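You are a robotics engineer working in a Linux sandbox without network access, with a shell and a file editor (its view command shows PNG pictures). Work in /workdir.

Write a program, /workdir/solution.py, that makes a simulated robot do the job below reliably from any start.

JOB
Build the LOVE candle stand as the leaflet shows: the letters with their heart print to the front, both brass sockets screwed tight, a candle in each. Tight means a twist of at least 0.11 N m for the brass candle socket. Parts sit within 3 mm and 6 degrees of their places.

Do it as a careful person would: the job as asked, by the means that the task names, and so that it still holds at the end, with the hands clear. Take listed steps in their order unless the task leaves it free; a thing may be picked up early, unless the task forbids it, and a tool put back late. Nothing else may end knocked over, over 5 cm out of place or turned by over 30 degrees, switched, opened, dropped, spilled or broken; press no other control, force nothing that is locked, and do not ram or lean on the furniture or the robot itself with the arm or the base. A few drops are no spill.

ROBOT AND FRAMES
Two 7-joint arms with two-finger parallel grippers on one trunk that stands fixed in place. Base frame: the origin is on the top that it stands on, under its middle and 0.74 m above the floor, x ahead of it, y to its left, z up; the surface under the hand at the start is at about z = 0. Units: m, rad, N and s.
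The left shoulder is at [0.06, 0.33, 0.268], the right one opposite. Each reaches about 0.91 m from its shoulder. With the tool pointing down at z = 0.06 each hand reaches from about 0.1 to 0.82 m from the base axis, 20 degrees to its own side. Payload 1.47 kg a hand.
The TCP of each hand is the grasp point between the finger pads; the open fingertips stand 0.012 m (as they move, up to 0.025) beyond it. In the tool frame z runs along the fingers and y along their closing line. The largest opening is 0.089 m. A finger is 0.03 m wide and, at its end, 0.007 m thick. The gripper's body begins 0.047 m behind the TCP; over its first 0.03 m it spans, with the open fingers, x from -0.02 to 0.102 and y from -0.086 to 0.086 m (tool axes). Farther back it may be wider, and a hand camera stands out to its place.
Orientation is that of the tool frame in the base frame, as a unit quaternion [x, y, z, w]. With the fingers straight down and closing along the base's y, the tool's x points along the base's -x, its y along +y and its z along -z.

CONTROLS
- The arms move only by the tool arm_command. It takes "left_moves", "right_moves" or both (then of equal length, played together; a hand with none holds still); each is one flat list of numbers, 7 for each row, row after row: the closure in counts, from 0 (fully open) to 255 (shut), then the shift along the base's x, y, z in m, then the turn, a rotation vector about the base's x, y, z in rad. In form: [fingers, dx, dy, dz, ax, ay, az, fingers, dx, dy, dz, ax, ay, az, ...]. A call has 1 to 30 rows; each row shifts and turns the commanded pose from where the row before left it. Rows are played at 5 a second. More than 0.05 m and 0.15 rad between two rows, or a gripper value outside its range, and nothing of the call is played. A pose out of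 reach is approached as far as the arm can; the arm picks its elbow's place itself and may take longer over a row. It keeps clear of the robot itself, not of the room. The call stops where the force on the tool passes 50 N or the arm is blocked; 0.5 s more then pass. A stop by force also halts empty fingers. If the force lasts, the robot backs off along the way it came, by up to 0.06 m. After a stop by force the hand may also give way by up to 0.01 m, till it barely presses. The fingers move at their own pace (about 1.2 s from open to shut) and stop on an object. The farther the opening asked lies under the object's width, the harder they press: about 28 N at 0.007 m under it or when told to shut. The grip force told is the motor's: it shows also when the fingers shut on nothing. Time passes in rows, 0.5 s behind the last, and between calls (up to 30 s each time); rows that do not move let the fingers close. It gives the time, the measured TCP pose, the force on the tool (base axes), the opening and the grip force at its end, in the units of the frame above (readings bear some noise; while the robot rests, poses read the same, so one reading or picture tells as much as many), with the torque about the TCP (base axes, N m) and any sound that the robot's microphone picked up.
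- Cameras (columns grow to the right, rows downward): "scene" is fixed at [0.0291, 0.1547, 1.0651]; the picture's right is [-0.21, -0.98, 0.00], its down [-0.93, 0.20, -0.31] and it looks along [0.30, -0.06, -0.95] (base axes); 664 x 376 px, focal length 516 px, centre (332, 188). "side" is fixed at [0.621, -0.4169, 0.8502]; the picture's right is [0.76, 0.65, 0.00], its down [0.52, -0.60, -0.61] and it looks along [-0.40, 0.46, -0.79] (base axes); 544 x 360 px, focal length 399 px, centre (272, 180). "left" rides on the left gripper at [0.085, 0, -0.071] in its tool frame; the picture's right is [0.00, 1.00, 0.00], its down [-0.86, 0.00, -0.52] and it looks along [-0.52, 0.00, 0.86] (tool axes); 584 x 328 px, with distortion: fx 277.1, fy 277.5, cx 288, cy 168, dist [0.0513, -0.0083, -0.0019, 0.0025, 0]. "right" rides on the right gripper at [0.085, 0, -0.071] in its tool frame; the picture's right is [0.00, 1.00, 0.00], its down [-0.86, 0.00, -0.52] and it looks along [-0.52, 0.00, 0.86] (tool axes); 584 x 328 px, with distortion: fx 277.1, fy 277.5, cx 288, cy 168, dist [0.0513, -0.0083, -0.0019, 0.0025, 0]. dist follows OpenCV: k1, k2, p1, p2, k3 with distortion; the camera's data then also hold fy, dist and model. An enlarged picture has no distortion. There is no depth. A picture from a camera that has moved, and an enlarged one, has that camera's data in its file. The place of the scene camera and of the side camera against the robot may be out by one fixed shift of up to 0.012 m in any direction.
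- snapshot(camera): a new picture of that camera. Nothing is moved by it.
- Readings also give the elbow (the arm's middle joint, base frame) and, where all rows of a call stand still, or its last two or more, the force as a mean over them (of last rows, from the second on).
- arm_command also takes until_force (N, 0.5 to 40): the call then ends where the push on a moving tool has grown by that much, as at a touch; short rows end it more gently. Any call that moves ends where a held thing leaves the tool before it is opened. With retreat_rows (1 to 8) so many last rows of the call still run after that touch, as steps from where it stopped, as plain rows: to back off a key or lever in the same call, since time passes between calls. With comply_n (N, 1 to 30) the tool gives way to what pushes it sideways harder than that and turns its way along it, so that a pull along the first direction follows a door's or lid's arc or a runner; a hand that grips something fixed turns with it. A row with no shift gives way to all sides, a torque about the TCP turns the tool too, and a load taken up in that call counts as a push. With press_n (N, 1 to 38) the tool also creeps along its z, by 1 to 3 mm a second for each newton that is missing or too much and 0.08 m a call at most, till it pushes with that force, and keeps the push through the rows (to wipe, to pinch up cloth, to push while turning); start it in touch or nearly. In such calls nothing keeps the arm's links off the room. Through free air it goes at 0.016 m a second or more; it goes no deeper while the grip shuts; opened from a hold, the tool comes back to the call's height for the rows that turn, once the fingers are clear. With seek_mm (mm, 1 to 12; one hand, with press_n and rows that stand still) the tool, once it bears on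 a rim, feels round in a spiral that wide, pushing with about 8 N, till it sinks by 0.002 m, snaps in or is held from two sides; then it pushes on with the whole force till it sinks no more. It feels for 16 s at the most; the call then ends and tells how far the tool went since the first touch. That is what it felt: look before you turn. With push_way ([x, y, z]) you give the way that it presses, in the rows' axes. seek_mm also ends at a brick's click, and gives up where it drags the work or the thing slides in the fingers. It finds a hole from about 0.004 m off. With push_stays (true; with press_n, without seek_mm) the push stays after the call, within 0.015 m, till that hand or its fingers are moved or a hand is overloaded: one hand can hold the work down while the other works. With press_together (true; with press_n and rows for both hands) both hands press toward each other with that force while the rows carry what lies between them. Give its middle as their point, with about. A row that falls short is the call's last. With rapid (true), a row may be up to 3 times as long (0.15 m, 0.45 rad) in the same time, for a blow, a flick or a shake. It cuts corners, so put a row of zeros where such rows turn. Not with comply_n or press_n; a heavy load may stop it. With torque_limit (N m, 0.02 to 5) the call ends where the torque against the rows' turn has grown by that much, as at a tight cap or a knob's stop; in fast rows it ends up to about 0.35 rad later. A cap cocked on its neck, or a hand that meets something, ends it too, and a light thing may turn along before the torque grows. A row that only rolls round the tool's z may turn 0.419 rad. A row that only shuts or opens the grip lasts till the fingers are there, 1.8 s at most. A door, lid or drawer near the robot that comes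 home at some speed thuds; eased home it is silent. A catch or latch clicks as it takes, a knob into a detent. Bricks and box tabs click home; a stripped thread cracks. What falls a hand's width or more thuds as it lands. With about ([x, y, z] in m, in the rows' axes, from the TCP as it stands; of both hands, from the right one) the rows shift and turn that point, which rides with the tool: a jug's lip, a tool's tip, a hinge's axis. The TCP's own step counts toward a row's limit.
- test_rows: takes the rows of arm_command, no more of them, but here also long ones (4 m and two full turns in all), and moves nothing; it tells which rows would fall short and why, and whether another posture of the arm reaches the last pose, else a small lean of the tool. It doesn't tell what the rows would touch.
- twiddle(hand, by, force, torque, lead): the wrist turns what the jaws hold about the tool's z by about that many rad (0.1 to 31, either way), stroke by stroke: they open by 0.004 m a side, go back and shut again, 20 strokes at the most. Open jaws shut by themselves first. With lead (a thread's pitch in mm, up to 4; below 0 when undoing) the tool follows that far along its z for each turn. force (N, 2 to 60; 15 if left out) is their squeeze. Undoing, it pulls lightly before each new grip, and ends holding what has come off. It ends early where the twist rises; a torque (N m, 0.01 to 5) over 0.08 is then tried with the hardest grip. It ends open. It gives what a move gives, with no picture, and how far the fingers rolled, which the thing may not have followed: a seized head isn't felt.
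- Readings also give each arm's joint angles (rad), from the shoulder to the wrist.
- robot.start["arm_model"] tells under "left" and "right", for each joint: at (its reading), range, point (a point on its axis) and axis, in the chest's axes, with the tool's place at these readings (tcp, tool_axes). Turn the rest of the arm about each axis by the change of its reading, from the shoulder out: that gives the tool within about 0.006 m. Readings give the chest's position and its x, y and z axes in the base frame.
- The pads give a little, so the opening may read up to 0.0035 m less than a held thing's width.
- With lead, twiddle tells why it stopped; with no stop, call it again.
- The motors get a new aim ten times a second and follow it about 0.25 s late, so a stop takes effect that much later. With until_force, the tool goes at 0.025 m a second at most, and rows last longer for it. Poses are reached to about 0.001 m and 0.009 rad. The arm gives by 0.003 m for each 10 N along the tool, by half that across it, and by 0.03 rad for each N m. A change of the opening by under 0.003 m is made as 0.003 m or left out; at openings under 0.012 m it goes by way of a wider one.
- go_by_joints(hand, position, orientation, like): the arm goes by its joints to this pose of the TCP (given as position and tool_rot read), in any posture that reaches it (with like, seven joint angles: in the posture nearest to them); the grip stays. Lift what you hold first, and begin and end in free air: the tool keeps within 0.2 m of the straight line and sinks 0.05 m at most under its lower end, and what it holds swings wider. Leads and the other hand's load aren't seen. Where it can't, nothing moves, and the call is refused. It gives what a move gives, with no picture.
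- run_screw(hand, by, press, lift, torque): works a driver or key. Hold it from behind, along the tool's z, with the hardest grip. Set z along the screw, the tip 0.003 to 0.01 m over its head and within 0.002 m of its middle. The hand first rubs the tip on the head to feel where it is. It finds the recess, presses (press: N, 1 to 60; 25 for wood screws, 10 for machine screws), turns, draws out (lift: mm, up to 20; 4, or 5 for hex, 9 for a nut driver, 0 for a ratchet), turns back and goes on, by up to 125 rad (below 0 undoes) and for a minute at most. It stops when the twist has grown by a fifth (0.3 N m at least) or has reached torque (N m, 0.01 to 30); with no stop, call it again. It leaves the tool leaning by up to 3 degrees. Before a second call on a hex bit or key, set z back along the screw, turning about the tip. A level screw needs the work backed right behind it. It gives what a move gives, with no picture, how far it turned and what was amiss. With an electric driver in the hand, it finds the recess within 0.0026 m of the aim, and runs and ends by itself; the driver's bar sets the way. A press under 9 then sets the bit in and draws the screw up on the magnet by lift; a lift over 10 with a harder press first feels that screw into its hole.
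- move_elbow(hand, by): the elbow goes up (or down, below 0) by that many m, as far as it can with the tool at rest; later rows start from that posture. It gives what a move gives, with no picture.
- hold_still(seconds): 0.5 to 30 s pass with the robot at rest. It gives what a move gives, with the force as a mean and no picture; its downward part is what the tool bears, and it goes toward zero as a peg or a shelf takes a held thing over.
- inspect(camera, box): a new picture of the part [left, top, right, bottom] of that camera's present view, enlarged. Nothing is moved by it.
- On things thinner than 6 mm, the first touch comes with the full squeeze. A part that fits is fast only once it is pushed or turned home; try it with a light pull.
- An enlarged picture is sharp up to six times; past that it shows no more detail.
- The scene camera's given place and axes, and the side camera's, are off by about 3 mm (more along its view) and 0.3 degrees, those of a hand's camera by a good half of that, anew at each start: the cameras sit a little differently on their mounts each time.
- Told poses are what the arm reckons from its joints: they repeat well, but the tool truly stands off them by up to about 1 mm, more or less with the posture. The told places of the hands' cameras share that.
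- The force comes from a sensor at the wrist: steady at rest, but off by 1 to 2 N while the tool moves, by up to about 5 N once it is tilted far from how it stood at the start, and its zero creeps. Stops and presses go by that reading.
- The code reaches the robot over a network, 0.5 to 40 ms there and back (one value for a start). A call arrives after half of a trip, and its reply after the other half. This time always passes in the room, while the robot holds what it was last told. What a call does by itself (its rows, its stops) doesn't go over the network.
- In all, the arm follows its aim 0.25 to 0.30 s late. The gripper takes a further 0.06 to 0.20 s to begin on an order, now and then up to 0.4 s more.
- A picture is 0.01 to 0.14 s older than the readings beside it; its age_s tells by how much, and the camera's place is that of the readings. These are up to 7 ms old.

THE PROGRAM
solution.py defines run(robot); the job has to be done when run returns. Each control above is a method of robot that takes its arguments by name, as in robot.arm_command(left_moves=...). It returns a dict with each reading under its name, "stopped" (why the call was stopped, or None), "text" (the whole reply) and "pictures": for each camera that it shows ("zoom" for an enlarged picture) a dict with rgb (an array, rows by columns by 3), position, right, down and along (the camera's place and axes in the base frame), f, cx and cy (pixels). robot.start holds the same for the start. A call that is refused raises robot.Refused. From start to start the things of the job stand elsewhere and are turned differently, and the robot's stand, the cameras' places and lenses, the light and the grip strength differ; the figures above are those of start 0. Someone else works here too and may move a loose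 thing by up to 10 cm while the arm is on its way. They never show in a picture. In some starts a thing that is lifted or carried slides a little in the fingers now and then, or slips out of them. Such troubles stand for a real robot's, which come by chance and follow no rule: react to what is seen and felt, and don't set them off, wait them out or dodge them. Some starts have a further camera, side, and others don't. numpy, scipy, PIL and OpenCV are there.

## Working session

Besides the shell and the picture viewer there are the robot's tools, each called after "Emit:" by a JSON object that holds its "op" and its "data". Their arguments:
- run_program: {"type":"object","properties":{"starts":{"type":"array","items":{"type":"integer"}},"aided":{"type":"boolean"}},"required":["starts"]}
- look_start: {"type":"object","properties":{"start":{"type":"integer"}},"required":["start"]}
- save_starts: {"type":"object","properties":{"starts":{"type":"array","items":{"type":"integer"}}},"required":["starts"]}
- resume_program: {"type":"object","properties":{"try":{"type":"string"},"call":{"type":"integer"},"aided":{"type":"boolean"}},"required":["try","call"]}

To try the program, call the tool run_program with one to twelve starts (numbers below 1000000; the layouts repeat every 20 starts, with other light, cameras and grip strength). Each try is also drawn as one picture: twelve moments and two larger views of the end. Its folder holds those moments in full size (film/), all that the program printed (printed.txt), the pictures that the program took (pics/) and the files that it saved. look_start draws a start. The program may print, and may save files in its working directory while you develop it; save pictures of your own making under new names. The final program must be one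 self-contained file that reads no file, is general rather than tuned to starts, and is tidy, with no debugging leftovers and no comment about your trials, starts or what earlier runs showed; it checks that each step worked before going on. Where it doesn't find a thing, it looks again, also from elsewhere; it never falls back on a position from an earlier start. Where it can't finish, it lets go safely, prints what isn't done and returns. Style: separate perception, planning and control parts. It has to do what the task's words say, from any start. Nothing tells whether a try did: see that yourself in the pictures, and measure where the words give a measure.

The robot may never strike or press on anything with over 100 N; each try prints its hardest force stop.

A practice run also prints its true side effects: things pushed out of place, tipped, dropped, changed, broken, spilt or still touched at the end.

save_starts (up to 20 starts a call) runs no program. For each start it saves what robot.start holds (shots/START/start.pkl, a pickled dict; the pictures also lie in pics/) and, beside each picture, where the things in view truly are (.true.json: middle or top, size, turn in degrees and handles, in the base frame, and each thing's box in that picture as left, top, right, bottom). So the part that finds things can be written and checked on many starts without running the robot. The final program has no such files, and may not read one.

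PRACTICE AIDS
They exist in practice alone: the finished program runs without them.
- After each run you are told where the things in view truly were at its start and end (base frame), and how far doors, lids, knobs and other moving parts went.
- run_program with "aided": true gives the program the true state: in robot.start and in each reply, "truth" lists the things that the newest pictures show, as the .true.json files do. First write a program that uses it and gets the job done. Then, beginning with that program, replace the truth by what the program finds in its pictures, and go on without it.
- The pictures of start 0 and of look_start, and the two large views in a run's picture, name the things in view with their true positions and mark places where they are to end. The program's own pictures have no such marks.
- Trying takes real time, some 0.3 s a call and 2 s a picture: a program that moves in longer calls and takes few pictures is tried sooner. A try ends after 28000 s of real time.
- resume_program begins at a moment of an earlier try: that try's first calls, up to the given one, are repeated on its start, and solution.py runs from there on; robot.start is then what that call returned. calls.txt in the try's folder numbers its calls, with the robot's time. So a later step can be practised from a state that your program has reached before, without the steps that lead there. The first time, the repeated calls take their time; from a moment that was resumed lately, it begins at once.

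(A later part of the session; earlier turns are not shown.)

```bash
cd /workdir && cat src/e_planning.py
```

```text
# =============================================================================
# Planning: arm postures
# =============================================================================

class Kinematics:
    """One arm's joints, from the model that the robot gives of itself."""

    LIMIT_MARGINS = np.array([0.9, 0.3, 0.6, 0.3, 0.3, 0.3, 0.45])

    def __init__(self, model, chest):
        self.rest = np.array(model["at"])
        self.low, self.high = np.array(model["range"]).T
        self.points = carry(chest, model["point"])
        self.axes = unit(np.array(model["axis"]) @ chest[:3, :3].T)
        axes = Rotation.from_matrix(np.array(model["tool_axes"]).T).as_matrix()
        self.tool = chest @ frame(axes, model["tcp"])
        self.shoulder = self.points[0]
        self.outward = np.sign(self.shoulder[1])
        self.by_wall = self.outward > 0
        self.elbow_room = max(abs(self.shoulder[1]) + 0.04, self.outward * self.points[3, 1])

    def forward(self, joints):
        """The tool's pose, the elbow's place, and how each joint shifts and turns the tool."""
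        chain, points, axes = np.eye(4), [], []
        for point, axis, angle in zip(self.points, self.axes, joints - self.rest):
            points.append(carry(chain, point))
            axes.append(chain[:3, :3] @ axis)
            spin = cv2.Rodrigues(axis * angle)[0]
            chain = chain @ frame(spin, point - spin @ point)
        tool = chain @ self.tool
        return tool, points[3], np.hstack([np.cross(axes, tool[:3, 3] - points), axes]).T

    def strain(self, joints, tool, seed):
        """What a posture lacks: the tool off its pose, joints near their ends or in line, the elbow out of place."""
        reached, elbow, slopes = self.forward(joints)
        twist = cv2.Rodrigues(reached[:3, :3] @ tool[:3, :3].T)[0].ravel()
        near_end = 1 - np.minimum(joints - self.low, self.high - joints) / self.LIMIT_MARGINS
        agility = np.linalg.svd(slopes * np.repeat([1.0, 0.3], 3)[:, None], compute_uv=False)[-1]
        ahead, out, height = (elbow - self.shoulder) * (1, self.outward, 1)
        faults = np.r_[2 * near_end, (0.07 - agility) / 0.025, (out - 0.015) / 0.025, (-0.15 - out) / 0.05,
                       (0.08 - height) / 0.03, self.by_wall * (-0.14 - ahead) / 0.02]
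        return np.r_[(reached[:3, 3] - tool[:3, 3]) / MM, 300 * twist, np.maximum(0, faults),
                     0.5 * joints[2], 0.05 * (joints - seed)]

    def posture(self, tool):
        """The least strained joint angles that hold the tool at its pose, and their cost."""
        fits = [least_squares(self.strain, np.clip(seed, self.low + 0.01, self.high - 0.01), args=(tool, seed),
                              bounds=(self.low, self.high), max_nfev=40, ftol=1e-3) for seed in self._seeds(tool)]
        best = min(fits, key=lambda f: f.cost)
        return best.x, best.cost

    def _seeds(self, tool):
        for swing in (0.8, -0.8):
            joints = np.array([self.axes[0][2] * self.bearing(tool), -0.5, swing, 2.4, 0.0, 1.2, 0.0])
            joints[6] = wrap(self.wrist_sense * (heading_of(tool) - heading_of(self.forward(joints)[0])))
            yield joints

    def trace(self, joints, poses):
        """The postures in which the arm follows the poses: it moves its joints as little as it can."""
        path = [joints]
        for pose in poses:
            for _ in range(3):
                tool, _, slopes = self.forward(joints)
                miss = np.r_[pose[:3, 3] - tool[:3, 3], rotvec(pose @ inverse(tool))]
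                wanted = joints + np.linalg.lstsq(slopes, miss, rcond=0.003)[0]
                free = (wanted > self.low) & (wanted < self.high)
                joints = np.clip(joints + np.linalg.lstsq(slopes * free, miss, rcond=0.003)[0], self.low, self.high)
            path.append(joints)

    def reaches(self, joints, poses):
        return distance(self.forward(self.trace(joints, poses)[-1])[0], poses[-1]) < 3 * MM

    def elbow_excess(self, path, allowance=0.0):
        """How far the elbow gets beyond its room, or beyond where it sets out, in these postures."""
        out = [self.outward * self.forward(joints)[1][1] for joints in path]
        return max(out) - max(out[0], self.elbow_room + allowance)

    def spares_wall(self, joints, poses):
        """Whether the elbow stays off the wall, if there is one at its side, while the tool follows the poses."""
        return not self.by_wall or self.elbow_excess(self.trace(joints, poses), 0.03) < 0.01

    def excess(self, path):
        """The elbow's excess, and some more if a joint nears its end: there the arm may swing its elbow round."""
        room = np.minimum(path - self.low, self.high - path).min()
        return max(0.0, self.elbow_excess(path)) + (0.03 + 0.1 * self.by_wall) * ramp(room, 0.1, 0.02)

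    @property
    def wrist_sense(self):
        """+1 if the last joint turns a tool that points down anticlockwise, else -1."""
        return -np.sign(self.axes[6] @ self.tool[:3, 2])

    def bearing(self, tool):
        return np.arctan2(*(tool[:2, 3] - self.shoulder[:2])[::-1])

    def spin_between(self, tool, joints, goal, goal_joints):
        """The yaw from one pose to the next, the way round that the wrist's range allows."""
        about = self.wrist_sense * (goal_joints[6] - joints[6]) + self.bearing(goal) - self.bearing(tool)
        return about + wrap(heading_of(goal) - heading_of(tool) - about)


# =============================================================================
# Planning: paths that keep clear
# =============================================================================

SLIDE_ROOM, TRAVEL_HEIGHT = 20 * MM, 0.22
Crossing = collections.namedtuple("Crossing", "excess poses")
Swing = collections.namedtuple("Swing", "leaving arriving posture")


def between(start, goal, spin=None, stride=0.04):
    """Poses along a straight move, each within a row's reach of the last; spin is its yaw."""
    spin = wrap(heading_of(goal) - heading_of(start)) if spin is None else spin
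    lean = rotvec(turn(z=-spin) @ goal @ inverse(start))
    way = goal[:3, 3] - start[:3, 3]
    count = int(max(np.linalg.norm(way) / stride, (abs(spin) + np.linalg.norm(lean)) / 0.14)) + 1
    return [frame((turn(z=t * spin) @ turn(*t * lean) @ start)[:3, :3], start[:3, 3] + t * way)
            for t in np.arange(1, count + 1) / count]


def waiting_pose(scene, outward):
    """Where a hand waits: high up, on its own side of the stand."""
    y = 0.3 * outward if scene.stand is None else np.clip(scene.stand.pose[1, 3] + 0.4 * outward, -0.5, 0.5)
    return shift(0.42, y, 0.30) @ pointing_down(np.pi)


class Obstacles:
    """The table, the walls beyond it, and some of its things, as points to keep away from."""

    def __init__(self, scene, things):
        self.points = np.vstack([carry(pose, shape.skin) for shape, pose in things])
        self.far_corner, self.bumps = scene.far_corner(), scene.bumps

    def clearance(self, tools, opening, load=None, floor=0.0):
        """The least room, up to 3 cm, around the hand and its load over these poses.

        A load is a thing posed in the tool frame. Whatever lies under the floor height is left out.
        """
        bodies = [Thing(make_hand(round(opening / MM)), np.eye(4))] + ([load] if load else [])
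        points, least = self.points[self.points[:, 2] >= floor], 0.03
        for tool, (shape, offset) in itertools.product(tools, bodies):
            corners = carry(tool @ offset, shape.corners)
            least = min(least, (self.far_corner - corners[:, :2]).min(), least if floor else corners[:, 2].min())
            local = carry(inverse(tool @ offset), points)
            local = local[np.linalg.norm(local - shape.middle, axis=1) < shape.radius + 0.03]
            for solid in shape.solids:
                low, high = solid.corners.min(axis=0) - 0.03, solid.corners.max(axis=0) + 0.03
                least = solid.distance(local[np.all((local > low) & (local < high), axis=1)]).min(initial=least)
        return least

    def passage(self, poses, opening, load, lowest):
        """The poses at the lowest height of the TCP at which all is clear, even if the load slides down."""
        best = (-np.inf, None)
        for height in np.arange(lowest, max(lowest, 0.34) + 0.01, 0.015):
            level = [at_height(pose, height) for pose in poses]
            room = self.clearance([raised(pose, -SLIDE_ROOM) for pose in level], opening, load)
            best = max(best, (room, level), key=lambda option: round(option[0], 3))
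            if room > 0.016:
                break
        return best[1]


def crossing(kinematics, obstacles, start, joints, goal, lowest, opening, load):
    """A level way from over start to over goal, as low as can be. It bends away from the robot to spare the elbow."""
    spin, ways = kinematics.spin_between(start, joints, goal, kinematics.posture(goal)[0]), []
    for leaving, arriving in ((0.0, 0.0), (0.3, 0.0), (0.0, 0.3), (0.38, 0.0), (0.38, 0.38)):
        out, back = (shift(x=max(0.0, x - pose[0, 3])) @ pose for x, pose in ((leaving, start), (arriving, goal)))
        poses = between(start, out, stride=0.03) + between(out, back, spin, 0.03) + between(back, goal, stride=0.03)
        poses = obstacles.passage([start] + poses, opening, load, lowest)
        path = kinematics.trace(joints, between(start, poses[0]) + poses + between(poses[-1], goal))
        ways.append(Crossing(kinematics.excess(path), poses))
        if not ways[-1].excess:
            break
    return min(ways, key=lambda way: round(way.excess, 2))


def swing(kinematics, obstacles, start, joints, goal, lowest, opening, load):
    """A way by the joints from over start to over goal, to the posture that leads down to the best one there."""
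    goal_joints = kinematics.posture(goal)[0]
    for height in np.arange(lowest, max(lowest, 0.34) + 0.01, 0.03):
        leaving, arriving = at_height(start, max(height, start[2, 3])), at_height(goal, height)
        first = kinematics.trace(joints, between(start, leaving))[-1]
        last = kinematics.trace(goal_joints, between(goal, arriving))[-1]
        path = np.linspace(first, last, int(np.abs(last - first).max() / 0.12) + 3)
        room = obstacles.clearance([kinematics.forward(joints)[0] for joints in path], opening, load)
        if room > 0.025 and kinematics.elbow_excess(path) < 0.01:
            return Swing(leaving, arriving, last)
    return None


def viewpoints(kinematics, mount, obstacles, point, standoff, sides):
    """Tool poses that aim the hand's camera at a point from several sides, as far as they can be taken."""
    for side in sides:
        tool = pointing_down(kinematics.bearing(shift(*point)) + np.pi + side)
        camera = tool @ mount
        tool = shift(*(point - standoff * camera[:3, 2] - camera[:3, 3])) @ tool
        if obstacles.clearance([tool], FULL_OPENING) > 0.025 and kinematics.posture(tool)[1] < 1.0:
            yield tool


# =============================================================================
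# Planning: how to take a part, where to bring it, and how to turn it
# =============================================================================

Grasp = collections.namedtuple("Grasp", "tool width cost")
Transfer = collections.namedtuple("Transfer", "cost grasp source target")
NO_TRANSFER = Transfer(np.inf, None, None, None)
JAW_ROOM = 20 * MM
SOCKET_GRASP = Grasp(shift(z=32 * MM) @ pointing_down(0), 2 * SOCKET_RADIUS, 0.0)


def upright_grasps(shape):
    """Ways to hold an upright part: the tool's pose in the part's frame, and the width between the pads."""
    if shape is SOCKET:
        return [SOCKET_GRASP]
    if shape is CANDLE:
        return [Grasp(shift(z=85 * MM) @ pointing_down(0), 2 * CANDLE_RADIUS, 0.0)]
    middle = -8 * MM if shape.name == "L" else 0.0
    return [Grasp(shift(middle, 0, 40 * MM + 0.01 * pitch) @ pointing_down(yaw) @ turn(y=pitch),
                  LETTER_THICKNESS, 0.4 * pitch) for pitch in (0.0, 0.25, 0.5) for yaw in (np.pi, 0.0)]


def fallen_grasps(shape, pose, leans):
    """Ways to hold a part however it lies, with the fingers leaning by these angles and clear of the ground."""
    corners, length = carry(pose, shape.corners), np.ptp(shape.corners[:, 2])
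    across = [unit(np.cross(pose[:3, 2], UP))] if shape.walls and abs(pose[2, 2]) < 0.9 else pose[:3, :2].T
    axes = [sign * axis for axis in across if abs(axis[2]) < 0.5 for sign in (1, -1)]
    for (share, cost), lean, y in itertools.product(((0.2, 0.0), (-0.2, 1.0)), leans, axes):
        x, anchor = unit(np.cross(UP, y)), carry(pose, shape.middle + (0, 0, share * length))
        tool = frame(np.column_stack([x, y, np.cross(x, y)]), anchor) @ turn(y=lean) @ shift(z=-10 * MM)
        fingers = carry(tool, make_hand(round(np.ptp(corners @ y) / MM), False).corners)
        tool = raised(tool, max(0.0, corners[:, 2].min() + 2 * MM - fingers[:, 2].min()))
        skin = carry(inverse(tool) @ pose, shape.skin)
        pinched = skin[(np.abs(skin[:, 0]) < 15 * MM) & (skin[:, 2] < finger_reach(0.03)), 1]
        if len(pinched) > 4:
            tool = tool @ shift(y=(pinched.max() + pinched.min()) / 2)
            yield Grasp(inverse(pose) @ tool, np.ptp(pinched), cost + 0.3 * abs(lean - 0.4))


def alike(shape, pose):
    """The poses that are the same to a part: an upright round one may be turned about its axis."""
    return [pose @ turn(z=yaw) for yaw in np.arange(24 if shape.walls and abs(pose[2, 2]) > 0.9 else 1) * np.pi / 12]


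def hand_cost(kinematics, obstacles, tool, opening):
    """How awkward it is to come down to this pose with the jaws open; infinite if it cannot be done."""
    way = [raised(tool, height) for height in (0.0, 0.02, 0.045, 0.07, 0.11)]
    if obstacles.clearance(way, opening) < 1 * MM:
        return np.inf
    joints, cost = kinematics.posture(tool)
    if cost > 4.0 or not kinematics.reaches(joints, between(tool, at_height(tool, TRAVEL_HEIGHT + 0.02))):
        return np.inf
    tight = ramp(obstacles.clearance(way, opening, floor=0.04), 0.02, 0.0)
    bumped = sum(gap(tool, bump) < 0.02 and angle_between(tool, bump) < 0.6 for bump in obstacles.bumps)
    return cost + 0.02 * joints[6] ** 2 + tight + 2 * bumped + 30 * kinematics.excess(kinematics.trace(joints, way))


def handiest(kinematics, obstacles, poses, grasp):
    """Of the part's poses, the one at which this grasp is least awkward, after its cost."""
    costs = [hand_cost(kinematics, obstacles, pose @ grasp.tool, grasp.width + JAW_ROOM) for pose in poses]
    return min(zip(costs, poses), key=lambda option: option[0], default=(np.inf, None))


def plan_transfer(kinematics, obstacles, part, targets, grasps):
    """The best way for one arm to take a part and bring it to one of the target poses."""
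    best = NO_TRANSFER
    for grasp in grasps:
        if grasp.cost >= best.cost:
            continue
        taking, source = handiest(kinematics, obstacles, alike(*part), grasp)
        if grasp.cost + taking >= best.cost:
            continue
        leaving, target = handiest(kinematics, obstacles, targets, grasp)
        cost = grasp.cost + taking + leaving
        if cost < best.cost:
            start, goal = source @ grasp.tool, raised(target @ grasp.tool, 0.015)
            way = crossing(kinematics, obstacles, start, kinematics.posture(start)[0], goal,
                           max(start[2, 3], goal[2, 3]) + 0.03, grasp.width, Thing(part.shape, inverse(grasp.tool)))
            best = min(best, Transfer(cost + 30 * way.excess, grasp, source, target), key=lambda t: t.cost)
    return best


def free_spots(scene, kinematics, obstacles, count=5):
    """Places on the bare table within an arm's easy reach, with as much room around them as can be had."""
    ys = [thing.middle[1] for thing in scene.boards() + [scene.stand]]
    spots = np.array(list(itertools.product(np.arange(0.14, 0.52, 0.02), np.arange(min(ys), max(ys) + 0.01, 0.02))))
    room = KDTree(obstacles.points[obstacles.points[:, 2] < 0.2, :2]).query(spots)[0]
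    reach = np.linalg.norm(spots - kinematics.shoulder[:2], axis=1)
    usable = (room > 0.045) & (reach > 0.24) & (kinematics.outward * (spots[:, 1] - ys[-1]) > -0.1)
    merit, chosen = np.where(usable, np.minimum(room, 0.09) - 0.05 * np.abs(spots[:, 1] - ys[-1]), -np.inf), []
    while len(chosen) < count and np.isfinite(merit.max()):
        chosen.append(spots[merit.argmax()])
        merit[np.linalg.norm(spots - chosen[-1], axis=1) < 0.08] = -np.inf
    return chosen


def on_spots(shape, attitude, spots):
    """Poses of a part in this attitude on the table at the spots, facing eight ways."""
    places = [(x, y, 0, yaw) for x, y in spots for yaw in np.arange(8) * np.pi / 4]
    return list(spread_over(shape, grounded(shape, attitude), np.reshape(places, (-1, 4))))


def plan_righting(kinematics, obstacles, part, spots):
    """A transfer that stands a fallen part up, or else lays it down where that can be done next."""
    def awkwardness(pose):
        tools = [(pose @ grasp.tool, grasp.width + JAW_ROOM) for grasp in fallen_grasps(shape, pose, [1.0])
                 if grasp.tool[2, 2] < -0.45 and grasp.cost < 1]
        return min((hand_cost(kinematics, obstacles, *tool) for tool in tools), default=np.inf)

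    shape, pose = part
    grasps = list(fallen_grasps(shape, pose, (0.0, 0.4, 0.8, 1.0, -0.5)))
    plan = plan_transfer(kinematics, obstacles, part, on_spots(shape, np.eye(4), spots),
                         [grasp for grasp in grasps if grasp.tool[2, 2] < -0.45])
    if plan.grasp is None:
        lying = on_spots(shape, pose if 1.0 < tilt_of(pose) < 2.0 else turn(x=np.pi / 2), spots)
        plan = plan_transfer(kinematics, obstacles, part, sorted(lying, key=awkwardness)[:5], grasps)
        plan = plan._replace(cost=plan.cost + 10)
    return plan


def screwing_arc(kinematics, obstacles, position):
    """The heading at which a clockwise stroke about a position starts, and how far it may turn."""
    step, opening = np.pi / 12, SOCKET_GRASP.width + JAW_ROOM
    headings = kinematics.bearing(shift(*position)) + np.pi + np.arange(9, -10, -1) * step
    clear = [obstacles.clearance([shift(*position) @ pointing_down(h)], opening, floor=0.04) > 8 * MM for h in headings]
    for steps in range(15, 3, -1):
        starts = [k for k in range(len(headings) - steps) if all(clear[k:k + steps + 1])]
        if starts:
            return headings[starts[len(starts) // 2]], steps * step
    return None
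```

```bash
cd /workdir && cat src/g_control.py src/h_skills.py
```

```text
# =============================================================================
# Control: one arm with its gripper and camera
# =============================================================================

class Setback(Exception):
    """A step did not go as planned. The place, if known, is where a part has gone astray."""

    def __init__(self, message, place=None):
        super().__init__(message)
        self.place = place


class Arm:
    """Moves one hand and takes its pictures. The readings are shared between both arms."""

    MAX_ROWS = 30

    def __init__(self, robot, readings, side):
        self.robot, self.readings, self.side = robot, readings, side
        chest = frame(np.array(readings["chest axes"]).T, readings["chest position"])
        self.kinematics = Kinematics(readings["arm_model"][side], chest)
        self.outward = self.kinematics.outward
        self.aim, self.closure, self.load, self.load_width = self.tool, 0.0, None, 0.0
        self.mount_error, self.calibrated = np.eye(4), False
        wide = View(readings["pictures"][side])
        self.mount, self.wide = inverse(self.tool) @ wide.told, wide

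    def _reading(self, name):
        return np.array(self.readings[f"{self.side}_{name}"])

    @property
    def tool(self):
        return frame(Rotation.from_quat(self._reading("tool_rot")).as_matrix(), self._reading("position"))

    @property
    def joints(self):
        return self._reading("joint angles")

    @property
    def elbow(self):
        return self._reading("elbow")

    @property
    def opening(self):
        return float(self._reading("width"))

    @property
    def force(self):
        return self._reading("ft_force")

    @property
    def twist(self):
        return self._reading("torque")[2]

    @property
    def held(self):
        """The load as a thing in the base frame."""
        return Thing(self.load.shape, self.tool @ self.load.pose)

    def _order(self, control, **arguments):
        """Calls one of the robot's moves, and tells why it stopped, if it did."""
        reply = control(**arguments)
        self.readings.update({k: v for k, v in reply.items() if k != "pictures"})
        if self.load and self.opening < self.load_width - 6 * MM:
            lost, self.load, self.aim = self.held, None, self.tool
            raise Setback(f"the {lost.shape.name} has slipped out of the fingers", lost.middle)
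        return reply["stopped"]

    def _rows(self, start, poses):
        steps = [np.r_[self.closure, b[:3, 3] - a[:3, 3], rotvec(b @ inverse(a))]
                 for a, b in zip([start] + poses, poses)]
        return {f"{self.side}_moves": np.concatenate(steps).tolist()}

    def follow(self, poses, **options):
        """Plays a row for each pose, and tells why it stopped, if it did.

        The joints settle a little off their aim, so the aim is only drawn toward the reading.
        """
        for k in range(0, len(poses), self.MAX_ROWS):
            part = poses[k:k + self.MAX_ROWS]
            if not self.kinematics.spares_wall(self.joints, part):
                raise Setback(f"the {self.side} elbow would come too near the wall")
            stopped = self._order(self.robot.arm_command, **self._rows(self.aim, part), **options)
            if stopped or distance(part[-1], self.tool) > 2 * MM or angle_between(part[-1], self.tool) > 0.03:
                self.aim = self.tool
            else:
                self.aim = midway(part[-1], self.tool, 0.3)
            if stopped:
                return stopped
        return None

    def _check_arrival(self, goal, stopped=None):
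        if stopped or distance(goal, self.tool) > 5 * MM or angle_between(goal, self.tool) > 0.05:
            raise Setback(f"the {self.side} hand did not get there: {stopped or 'out of reach'}")

    def move(self, *goals, stride=0.04):
        """Goes straight from goal to goal, or raises a Setback."""
        legs = zip((self.aim,) + goals, goals)
        poses = [pose for leg in legs for pose in between(*leg, stride=stride)]
        self._check_arrival(goals[-1], self.follow(poses + [goals[-1]]))

    def feel_down(self, goal, force=5, stride=4 * MM):
        """Goes to the goal slowly, and tells whether something stopped it."""
        touched = self.follow(between(self.aim, goal, stride=stride), until_force=force) is not None
        if not touched:
            self._check_arrival(goal)
        return touched

    def rest(self, rows=2, **options):
        return self.follow([self.aim] * rows, **options)

    def set_opening(self, opening):
        self.closure = float(np.clip(255 * (1 - opening / FULL_OPENING), 0, 255))
        self.rest(1)

    def go_by_joints(self, goal, posture):
        """Goes to the goal in this posture, and tells whether the robot has found a way."""
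        orientation = Rotation.from_matrix(goal[:3, :3]).as_quat()
        try:
            stopped = self._order(self.robot.go_by_joints, hand=self.side, position=goal[:3, 3].tolist(),
                                  orientation=orientation.tolist(), like=posture.tolist())
        except self.robot.Refused:
            return False
        self.aim = self.tool
        if stopped:
            raise Setback(f"the {self.side} hand did not get there: {stopped}")
        return True

    def look(self, point=None, radius=None):
        """The hand camera's whole picture, or the part of it around a point, enlarged.

        The camera's told place shifts a little against the tool's; a load keeps its place before the camera.
        """
        if point is None:
            picture = self.robot.snapshot(camera=self.side)["pictures"][self.side]
        else:
            self.wide.pose = self.tool @ self.mount @ self.mount_error
            size = self.wide.size
            share = np.clip(2 * radius * self.wide.pixels_per_metre(point) / size[1], 0.2, 0.95)
            corner = np.clip(self.wide.project(point) - share * size / 2, 0, (1 - share) * size)
            box = [int(v) for v in np.r_[corner, corner + share * size]]
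            picture = self.robot.inspect(camera=self.side, box=box)["pictures"]["zoom"]
        view = View(picture, self.mount_error, [(make_hand(round(self.opening / MM), False), self.tool)])
        before, self.mount = self.mount, inverse(self.tool) @ view.told
        if self.load:
            self.load.pose = self.mount @ inverse(before) @ self.load.pose
        return view


# =============================================================================
# Control: travelling, taking, putting in and screwing
# =============================================================================

TIGHT = 0.16
ON_TABLE = np.array([3 * MM, 3 * MM, 0, 0, 0, 0.03])
IN_SEAT = np.array([0.7 * MM, 0.7 * MM, 0.7 * MM, 0.02, 0.02, 0.02])
TRIAL_OFFSETS = [side * MM * np.array(offset) for offset, side in itertools.product(
    [(0, 0), (1.2, 0), (2.4, 0), (0.6, 0.8), (0.6, -0.8), (3.6, 0), (1.8, 0.8), (1.8, -0.8)], (1, -1))]


class Hand(Arm):
    """An arm that works on the things of a scene."""

    def __init__(self, robot, readings, side, scene):
        super().__init__(robot, readings, side)
        self.scene, self.load_is_seated = scene, False

    def obstacles(self, without=()):
        """The things on the table, the robot's own columns, and the other arm where it waits."""
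        (x, y, _), waiting = self.kinematics.shoulder, waiting_pose(self.scene, -self.outward)
        own = [Thing(COLUMN, shift(*place)) for place in ((0, 0), (x, y), (x, -y))]
        own += [Thing(WAITING_ARM, placed(x, -y, 0, np.arctan2(waiting[1, 3] + y, waiting[0, 3] - x))),
                Thing(make_hand(round(FULL_OPENING / MM)), waiting)]
        return Obstacles(self.scene, self.scene.things(without) + own)

    def cross(self, goal, lowest=0.0):
        """Goes up and across to over the goal: with a load low and straight, else by the joints."""
        def plan(planner):
            return planner(self.kinematics, obstacles, self.aim, self.joints, goal, height, self.opening, self.load)

        obstacles, far = self.obstacles(), self.load is None and gap(self.aim, goal) > 0.05
        height = max(lowest, goal[2, 3], TRAVEL_HEIGHT if far else self.aim[2, 3])
        by_joints = plan(swing) if self.load is None or plan(crossing).excess > 0.01 else None
        if by_joints and by_joints.leaving[2, 3] > self.aim[2, 3] + 2 * MM:
            self.move(by_joints.leaving)
        if not (by_joints and self.go_by_joints(by_joints.arriving, by_joints.posture)):
            self.move(*plan(crossing).poses)

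    def travel(self, goal):
        self.cross(goal)
        if self.aim[2, 3] > goal[2, 3] + 2 * MM:
            self.move(goal, stride=0.025)

    def wait_aside(self):
        goal = waiting_pose(self.scene, self.outward)
        if distance(goal, self.aim) > 0.03:
            self.travel(goal)

    def align(self, offset, goal):
        """Corrects the hand's level place and its turn till a frame that rides with the tool is over the goal."""
        for _ in range(4):
            pose = self.tool @ offset
            if gap(pose, goal) < 0.35 * MM and angle_between(pose, goal) < 0.012:
                return
            self.aim = midway(self.tool, self.aim, 0.5)
            self.move(at_height(goal, pose[2, 3]) @ inverse(offset))

    def refit(self, thing, views, spread, least=0.5):
        """Updates a thing's pose from new views, if they show it about where it was."""
        blockers = self.scene.things([thing]) + ([self.held] if self.load else [])
        seen = track(views, thing, spread, blockers)
        if seen.support < least:
            raise Setback(f"the {thing.shape.name} is not where it was", thing.middle)
        thing.pose = seen.pose

    def refit_load(self, view=None, fitter=fit_held):
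        """Updates how the part sits in the fingers."""
        shape = self.load.shape
        view = view or self.look(self.held.middle, shape.radius + (0.025 if shape is SOCKET else 0.01))
        seen = fitter(view, self.held, self.tool, [thing for thing in self.scene.things() if thing.shape not in BOARDS])
        if shape is SOCKET and seen.support < 0.4:
            raise Setback("the socket does not show in the fingers")
        self.load.pose = inverse(self.tool) @ seen.pose

    def surround(self, part, tool):
        """Feels its way down till the open fingers are around a part."""
        if self.feel_down(tool) and self.tool[2, 3] > tool[2, 3] + 3 * MM:
            self.scene.bumps.append(tool)
            raise Setback(f"the hand met something beside the {part.shape.name}", part.middle)

    def grip(self, part, width):
        self.set_opening(0.0)
        if abs(self.opening - width) > 5 * MM:
            self.set_opening(width + JAW_ROOM)
            raise Setback(f"the fingers missed the {part.shape.name}", part.middle)
        self.load, self.load_width = Thing(part.shape, inverse(self.tool) @ part.pose), self.opening

    def take(self, part, grasp):
        """Comes down around an upright part, looking at it again on the way, and grips it."""
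        def tool_over(room):
            return at_height(part.pose @ grasp.tool, part.top + room)

        spread = ON_TABLE * (1, 1, 0, 0, 0, not part.shape.walls)
        self.set_opening(grasp.width + JAW_ROOM)
        self.cross(part.pose @ grasp.tool, part.top + 0.04)
        self.refit(part, [self.look(part.middle, part.shape.radius + 0.04)], spread)
        self.move(at_height(tool_over(0), self.aim[2, 3]), tool_over(0.04), stride=0.025)
        above = self.look(part.middle, 1.3 * part.shape.radius)
        self.refit(part, [above], spread)
        self.move(tool_over(0.04))
        self.surround(part, part.pose @ grasp.tool)
        self.refit(part, [above, self.look(part.middle, part.shape.radius)], spread / 4)
        self.align(np.eye(4), part.pose @ grasp.tool)
        self.grip(part, grasp.width)
        self.scene.loose.remove(part)
        self.refit_load()

    def take_fallen(self, part, grasp):
        """Comes down around a part that lies as it has just been seen, and grips it."""
        tool = part.pose @ grasp.tool
        self.set_opening(grasp.width + JAW_ROOM)
        self.cross(tool, part.top + 0.05)
        self.move(at_height(tool, part.top + 0.05), stride=0.025)
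        self.surround(part, tool)
        self.grip(part, grasp.width)
        self.scene.loose.remove(part)

    def lift(self):
        self.move(raised(self.aim, 0.025), stride=6 * MM)

    def set_down(self, target):
        """Brings the load to a pose on the table, lowers it till it bears, and lets go."""
        tool = target @ inverse(self.load.pose)
        self.cross(tool, tool[2, 3] + 0.04)
        if not self.feel_down(raised(tool, 0.01)):
            self.feel_down(raised(tool, -0.01), force=3, stride=1.5 * MM)
        return self.let_go()

    def carry_to(self, seat, turned):
        """Brings the load to just over its seat; a round part is turned as given."""
        def tool_at(height):
            return raised(self.scene.seat_pose(seat) @ turned, height) @ inverse(self.load.pose)

        obstacles = self.obstacles()
        height = next((h for h in np.arange(seat.entry + 0.04, 0.15, 0.01)
                       if obstacles.clearance([tool_at(h)], self.opening, self.load) > 0.02), 0.15)
        self.cross(tool_at(0), tool_at(height)[2, 3])
        self.refit_load()
        self.refit(self.scene.stand, [self.look()], ON_TABLE, 0.6)
        self.move(at_height(tool_at(height), self.aim[2, 3]), tool_at(height), stride=0.02)
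        if self.feel_down(tool_at(seat.entry + 6 * MM)):
            self.move(raised(self.tool, seat.entry + 6 * MM), stride=5 * MM)

    def lower(self, seat, turned, offset):
        """Lowers the load, offset along the tool's x and y, till it bears. Gives its height over the seat then."""
        goal = shift(*self.tool[:2, :2] @ offset) @ self.scene.seat_pose(seat) @ turned
        self.align(self.load.pose, goal)
        if not self.feel_down(raised(self.aim, goal[2, 3] - 8 * MM - self.held.pose[2, 3]), stride=1.5 * MM):
            raise Setback(f"the {seat.name} meets nothing where its seat should be")
        return self.held.pose[2, 3] - goal[2, 3]

    def gauge(self, seat, turned):
        """Sets the load on the rim of its seat, which tells how far it has slid down in the fingers."""
        slide = self.lower(seat, turned, (0, 13 * MM)) - seat.entry
        self.load.pose = inverse(self.tool) @ raised(self.held.pose, -slide)
        self.move(raised(self.tool, 6 * MM), stride=5 * MM)
        if seat.shape.name in "LE":
            self.refit_load(self.look(self.scene.seat_pose(seat)[:3, 3], 0.055), fit_tipped)

    def put_in(self, seat, turned):
        """Lines the load up with its seat and lowers it; a socket only as far as its thread."""
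        bottom = THREAD_LENGTH if seat.shape is SOCKET else 0.0
        for trial, offset in enumerate(TRIAL_OFFSETS):
            view = self.look(self.scene.seat_pose(seat)[:3, 3], 0.055)
            self.refit_load(None if seat.shape is CANDLE else view)
            self.refit(self.scene.stand, [view], ON_TABLE / 5, 0.3)
            if self.lower(seat, turned, offset) < bottom + 1.5 * MM:
                self.load_is_seated = True
                return
            self.move(raised(self.tool, seat.entry + 4 * MM), stride=5 * MM)
            if seat.shape is not SOCKET and trial % 3 == 0:
                self.gauge(seat, turned)
        raise Setback(f"the {seat.name} does not go in")

    def release(self, room=0.8 * JAW_ROOM):
        part, self.load = self.held, None
        self.set_opening(self.opening + room)
        return part

    def let_go(self):
        """Opens the fingers and draws them off the part."""
        part, self.load_is_seated = self.release(), False
        self.move(raised(self.aim, max(0.02, part.top + 0.04 - self.aim[2, 3])), stride=0.01)
        return part

    def check_seat(self, seat):
        """Looks down at a seat whose part has just been let go."""
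        part = Thing(seat.shape, self.scene.seat_pose(seat))
        self.refit(part, [self.look(part.middle, part.shape.radius)], IN_SEAT)
        if not self.scene.is_in(seat, part):
            raise Setback(f"the {seat.name} does not sit in its seat", part.middle)

    def roll(self, angle, axis, way=(0, 0, 0), **options):
        """Turns the hand about an upright axis through a pose, and shifts it meanwhile."""
        count = int(abs(angle) / (0.27 if np.pi - tilt_of(self.aim) < 0.025 else 0.14)) + 1
        about = shift(*axis[:3, 3])
        return self.follow([shift(*t * np.array(way)) @ about @ turn(z=t * angle) @ inverse(about) @ self.aim
                            for t in np.arange(1, count + 1) / count], **options)

    def steady_twist(self):
        readings = []
        for _ in range(3):
            self.rest(1)
            readings.append(self.twist)
        return np.mean(readings)

    def follow_stand(self, seat, socket):
        """Finds the stand again by the socket on it: it creeps while that is turned."""
        stand, view = self.scene.stand, self.look(socket.middle, 0.06)
        socket.pose = shift(*socket.pose[:3, 3])
        self.refit(socket, [view], np.array([1.5 * MM, 1.5 * MM, 0.5 * MM, 0, 0, 0]))
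        stand.pose = shift(*(socket.pose - self.scene.seat_pose(seat))[:2, 3]) @ stand.pose
        stand.pose = fit([view], STAND, stand.pose, (0.3 * MM, 0.3 * MM, 0, 0, 0, 0.03), 2 * MM,
                         [socket] + self.scene.things([stand]), shift(*socket.pose[:3, 3])).pose

    def regrip(self, seat, heading):
        """Opens, turns back to the heading, centres the hand on the socket and grips again."""
        socket = self.release(12 * MM)
        self.roll((heading - heading_of(self.aim) + 0.5) % (2 * np.pi) - 0.5, socket.pose)
        self.follow_stand(seat, socket)
        tool = placed(*socket.pose[:3, 3], heading) @ SOCKET_GRASP.tool
        self.move(tool)
        self.align(np.eye(4), tool)
        self.grip(socket, SOCKET_GRASP.width)

    def tighten(self, idle):
        """Turns on in small steps while reading the twist, and tells whether it is tight."""
        twists = []
        for _ in range(12):
            self.roll(-0.035, self.held.pose)
            twists.append(self.steady_twist() - idle)
            if len(twists) > 1 and np.mean(twists[-2:]) >= TIGHT:
                return True
        return False

    def screw(self, seat, heading, arc):
        """Turns the socket that stands on its thread, stroke by stroke, till it is tight."""
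        stroke, home, self.load_is_seated = arc - 0.3, self.held.pose, True
        for _ in range(int((THREAD_LENGTH / THREAD_PITCH + 3) * 2 * np.pi / stroke)):
            idle = self.steady_twist()
            way = np.r_[np.clip((home - self.held.pose)[:2, 3], -2 * MM, 2 * MM), -THREAD_PITCH * stroke / (2 * np.pi)]
            if self.roll(-stroke, self.held.pose, way, torque_limit=0.1) and self.tighten(idle):
                break
            self.regrip(seat, heading)
        else:
            raise Setback(f"the {seat.name} does not get tight")
        socket = self.let_go()
        self.follow_stand(seat, socket)
        if socket.pose[2, 3] > STAND_TOP + 2 * MM:
            raise Setback(f"the {seat.name} has stuck on its thread")

    def withdraw(self):
        """Ends with empty fingers, high over the table. A part that is not in its seat is stood on a free spot."""
        self.aim = self.tool
        if self.load and self.load_is_seated:
            self.let_go()
        self.load_is_seated = False
        if self.aim[2, 3] < 0.2:
            up = at_height(self.aim, 0.2)
            upright = self.kinematics.spares_wall(self.joints, between(self.aim, up))
            self.move(up if upright else shift(x=0.2 - self.aim[2, 3]) @ up, stride=0.02)
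        if self.load:
            obstacles, grasp = self.obstacles(), Grasp(inverse(self.load.pose), self.opening, 0.0)
            spots = free_spots(self.scene, self.kinematics, obstacles)
            for attitude in (np.eye(4), self.held.pose):
                cost, target = handiest(self.kinematics, obstacles, on_spots(self.load.shape, attitude, spots), grasp)
                if np.isfinite(cost):
                    return self.set_down(target)
            return self.set_down(grounded(*self.held))
        return None
```

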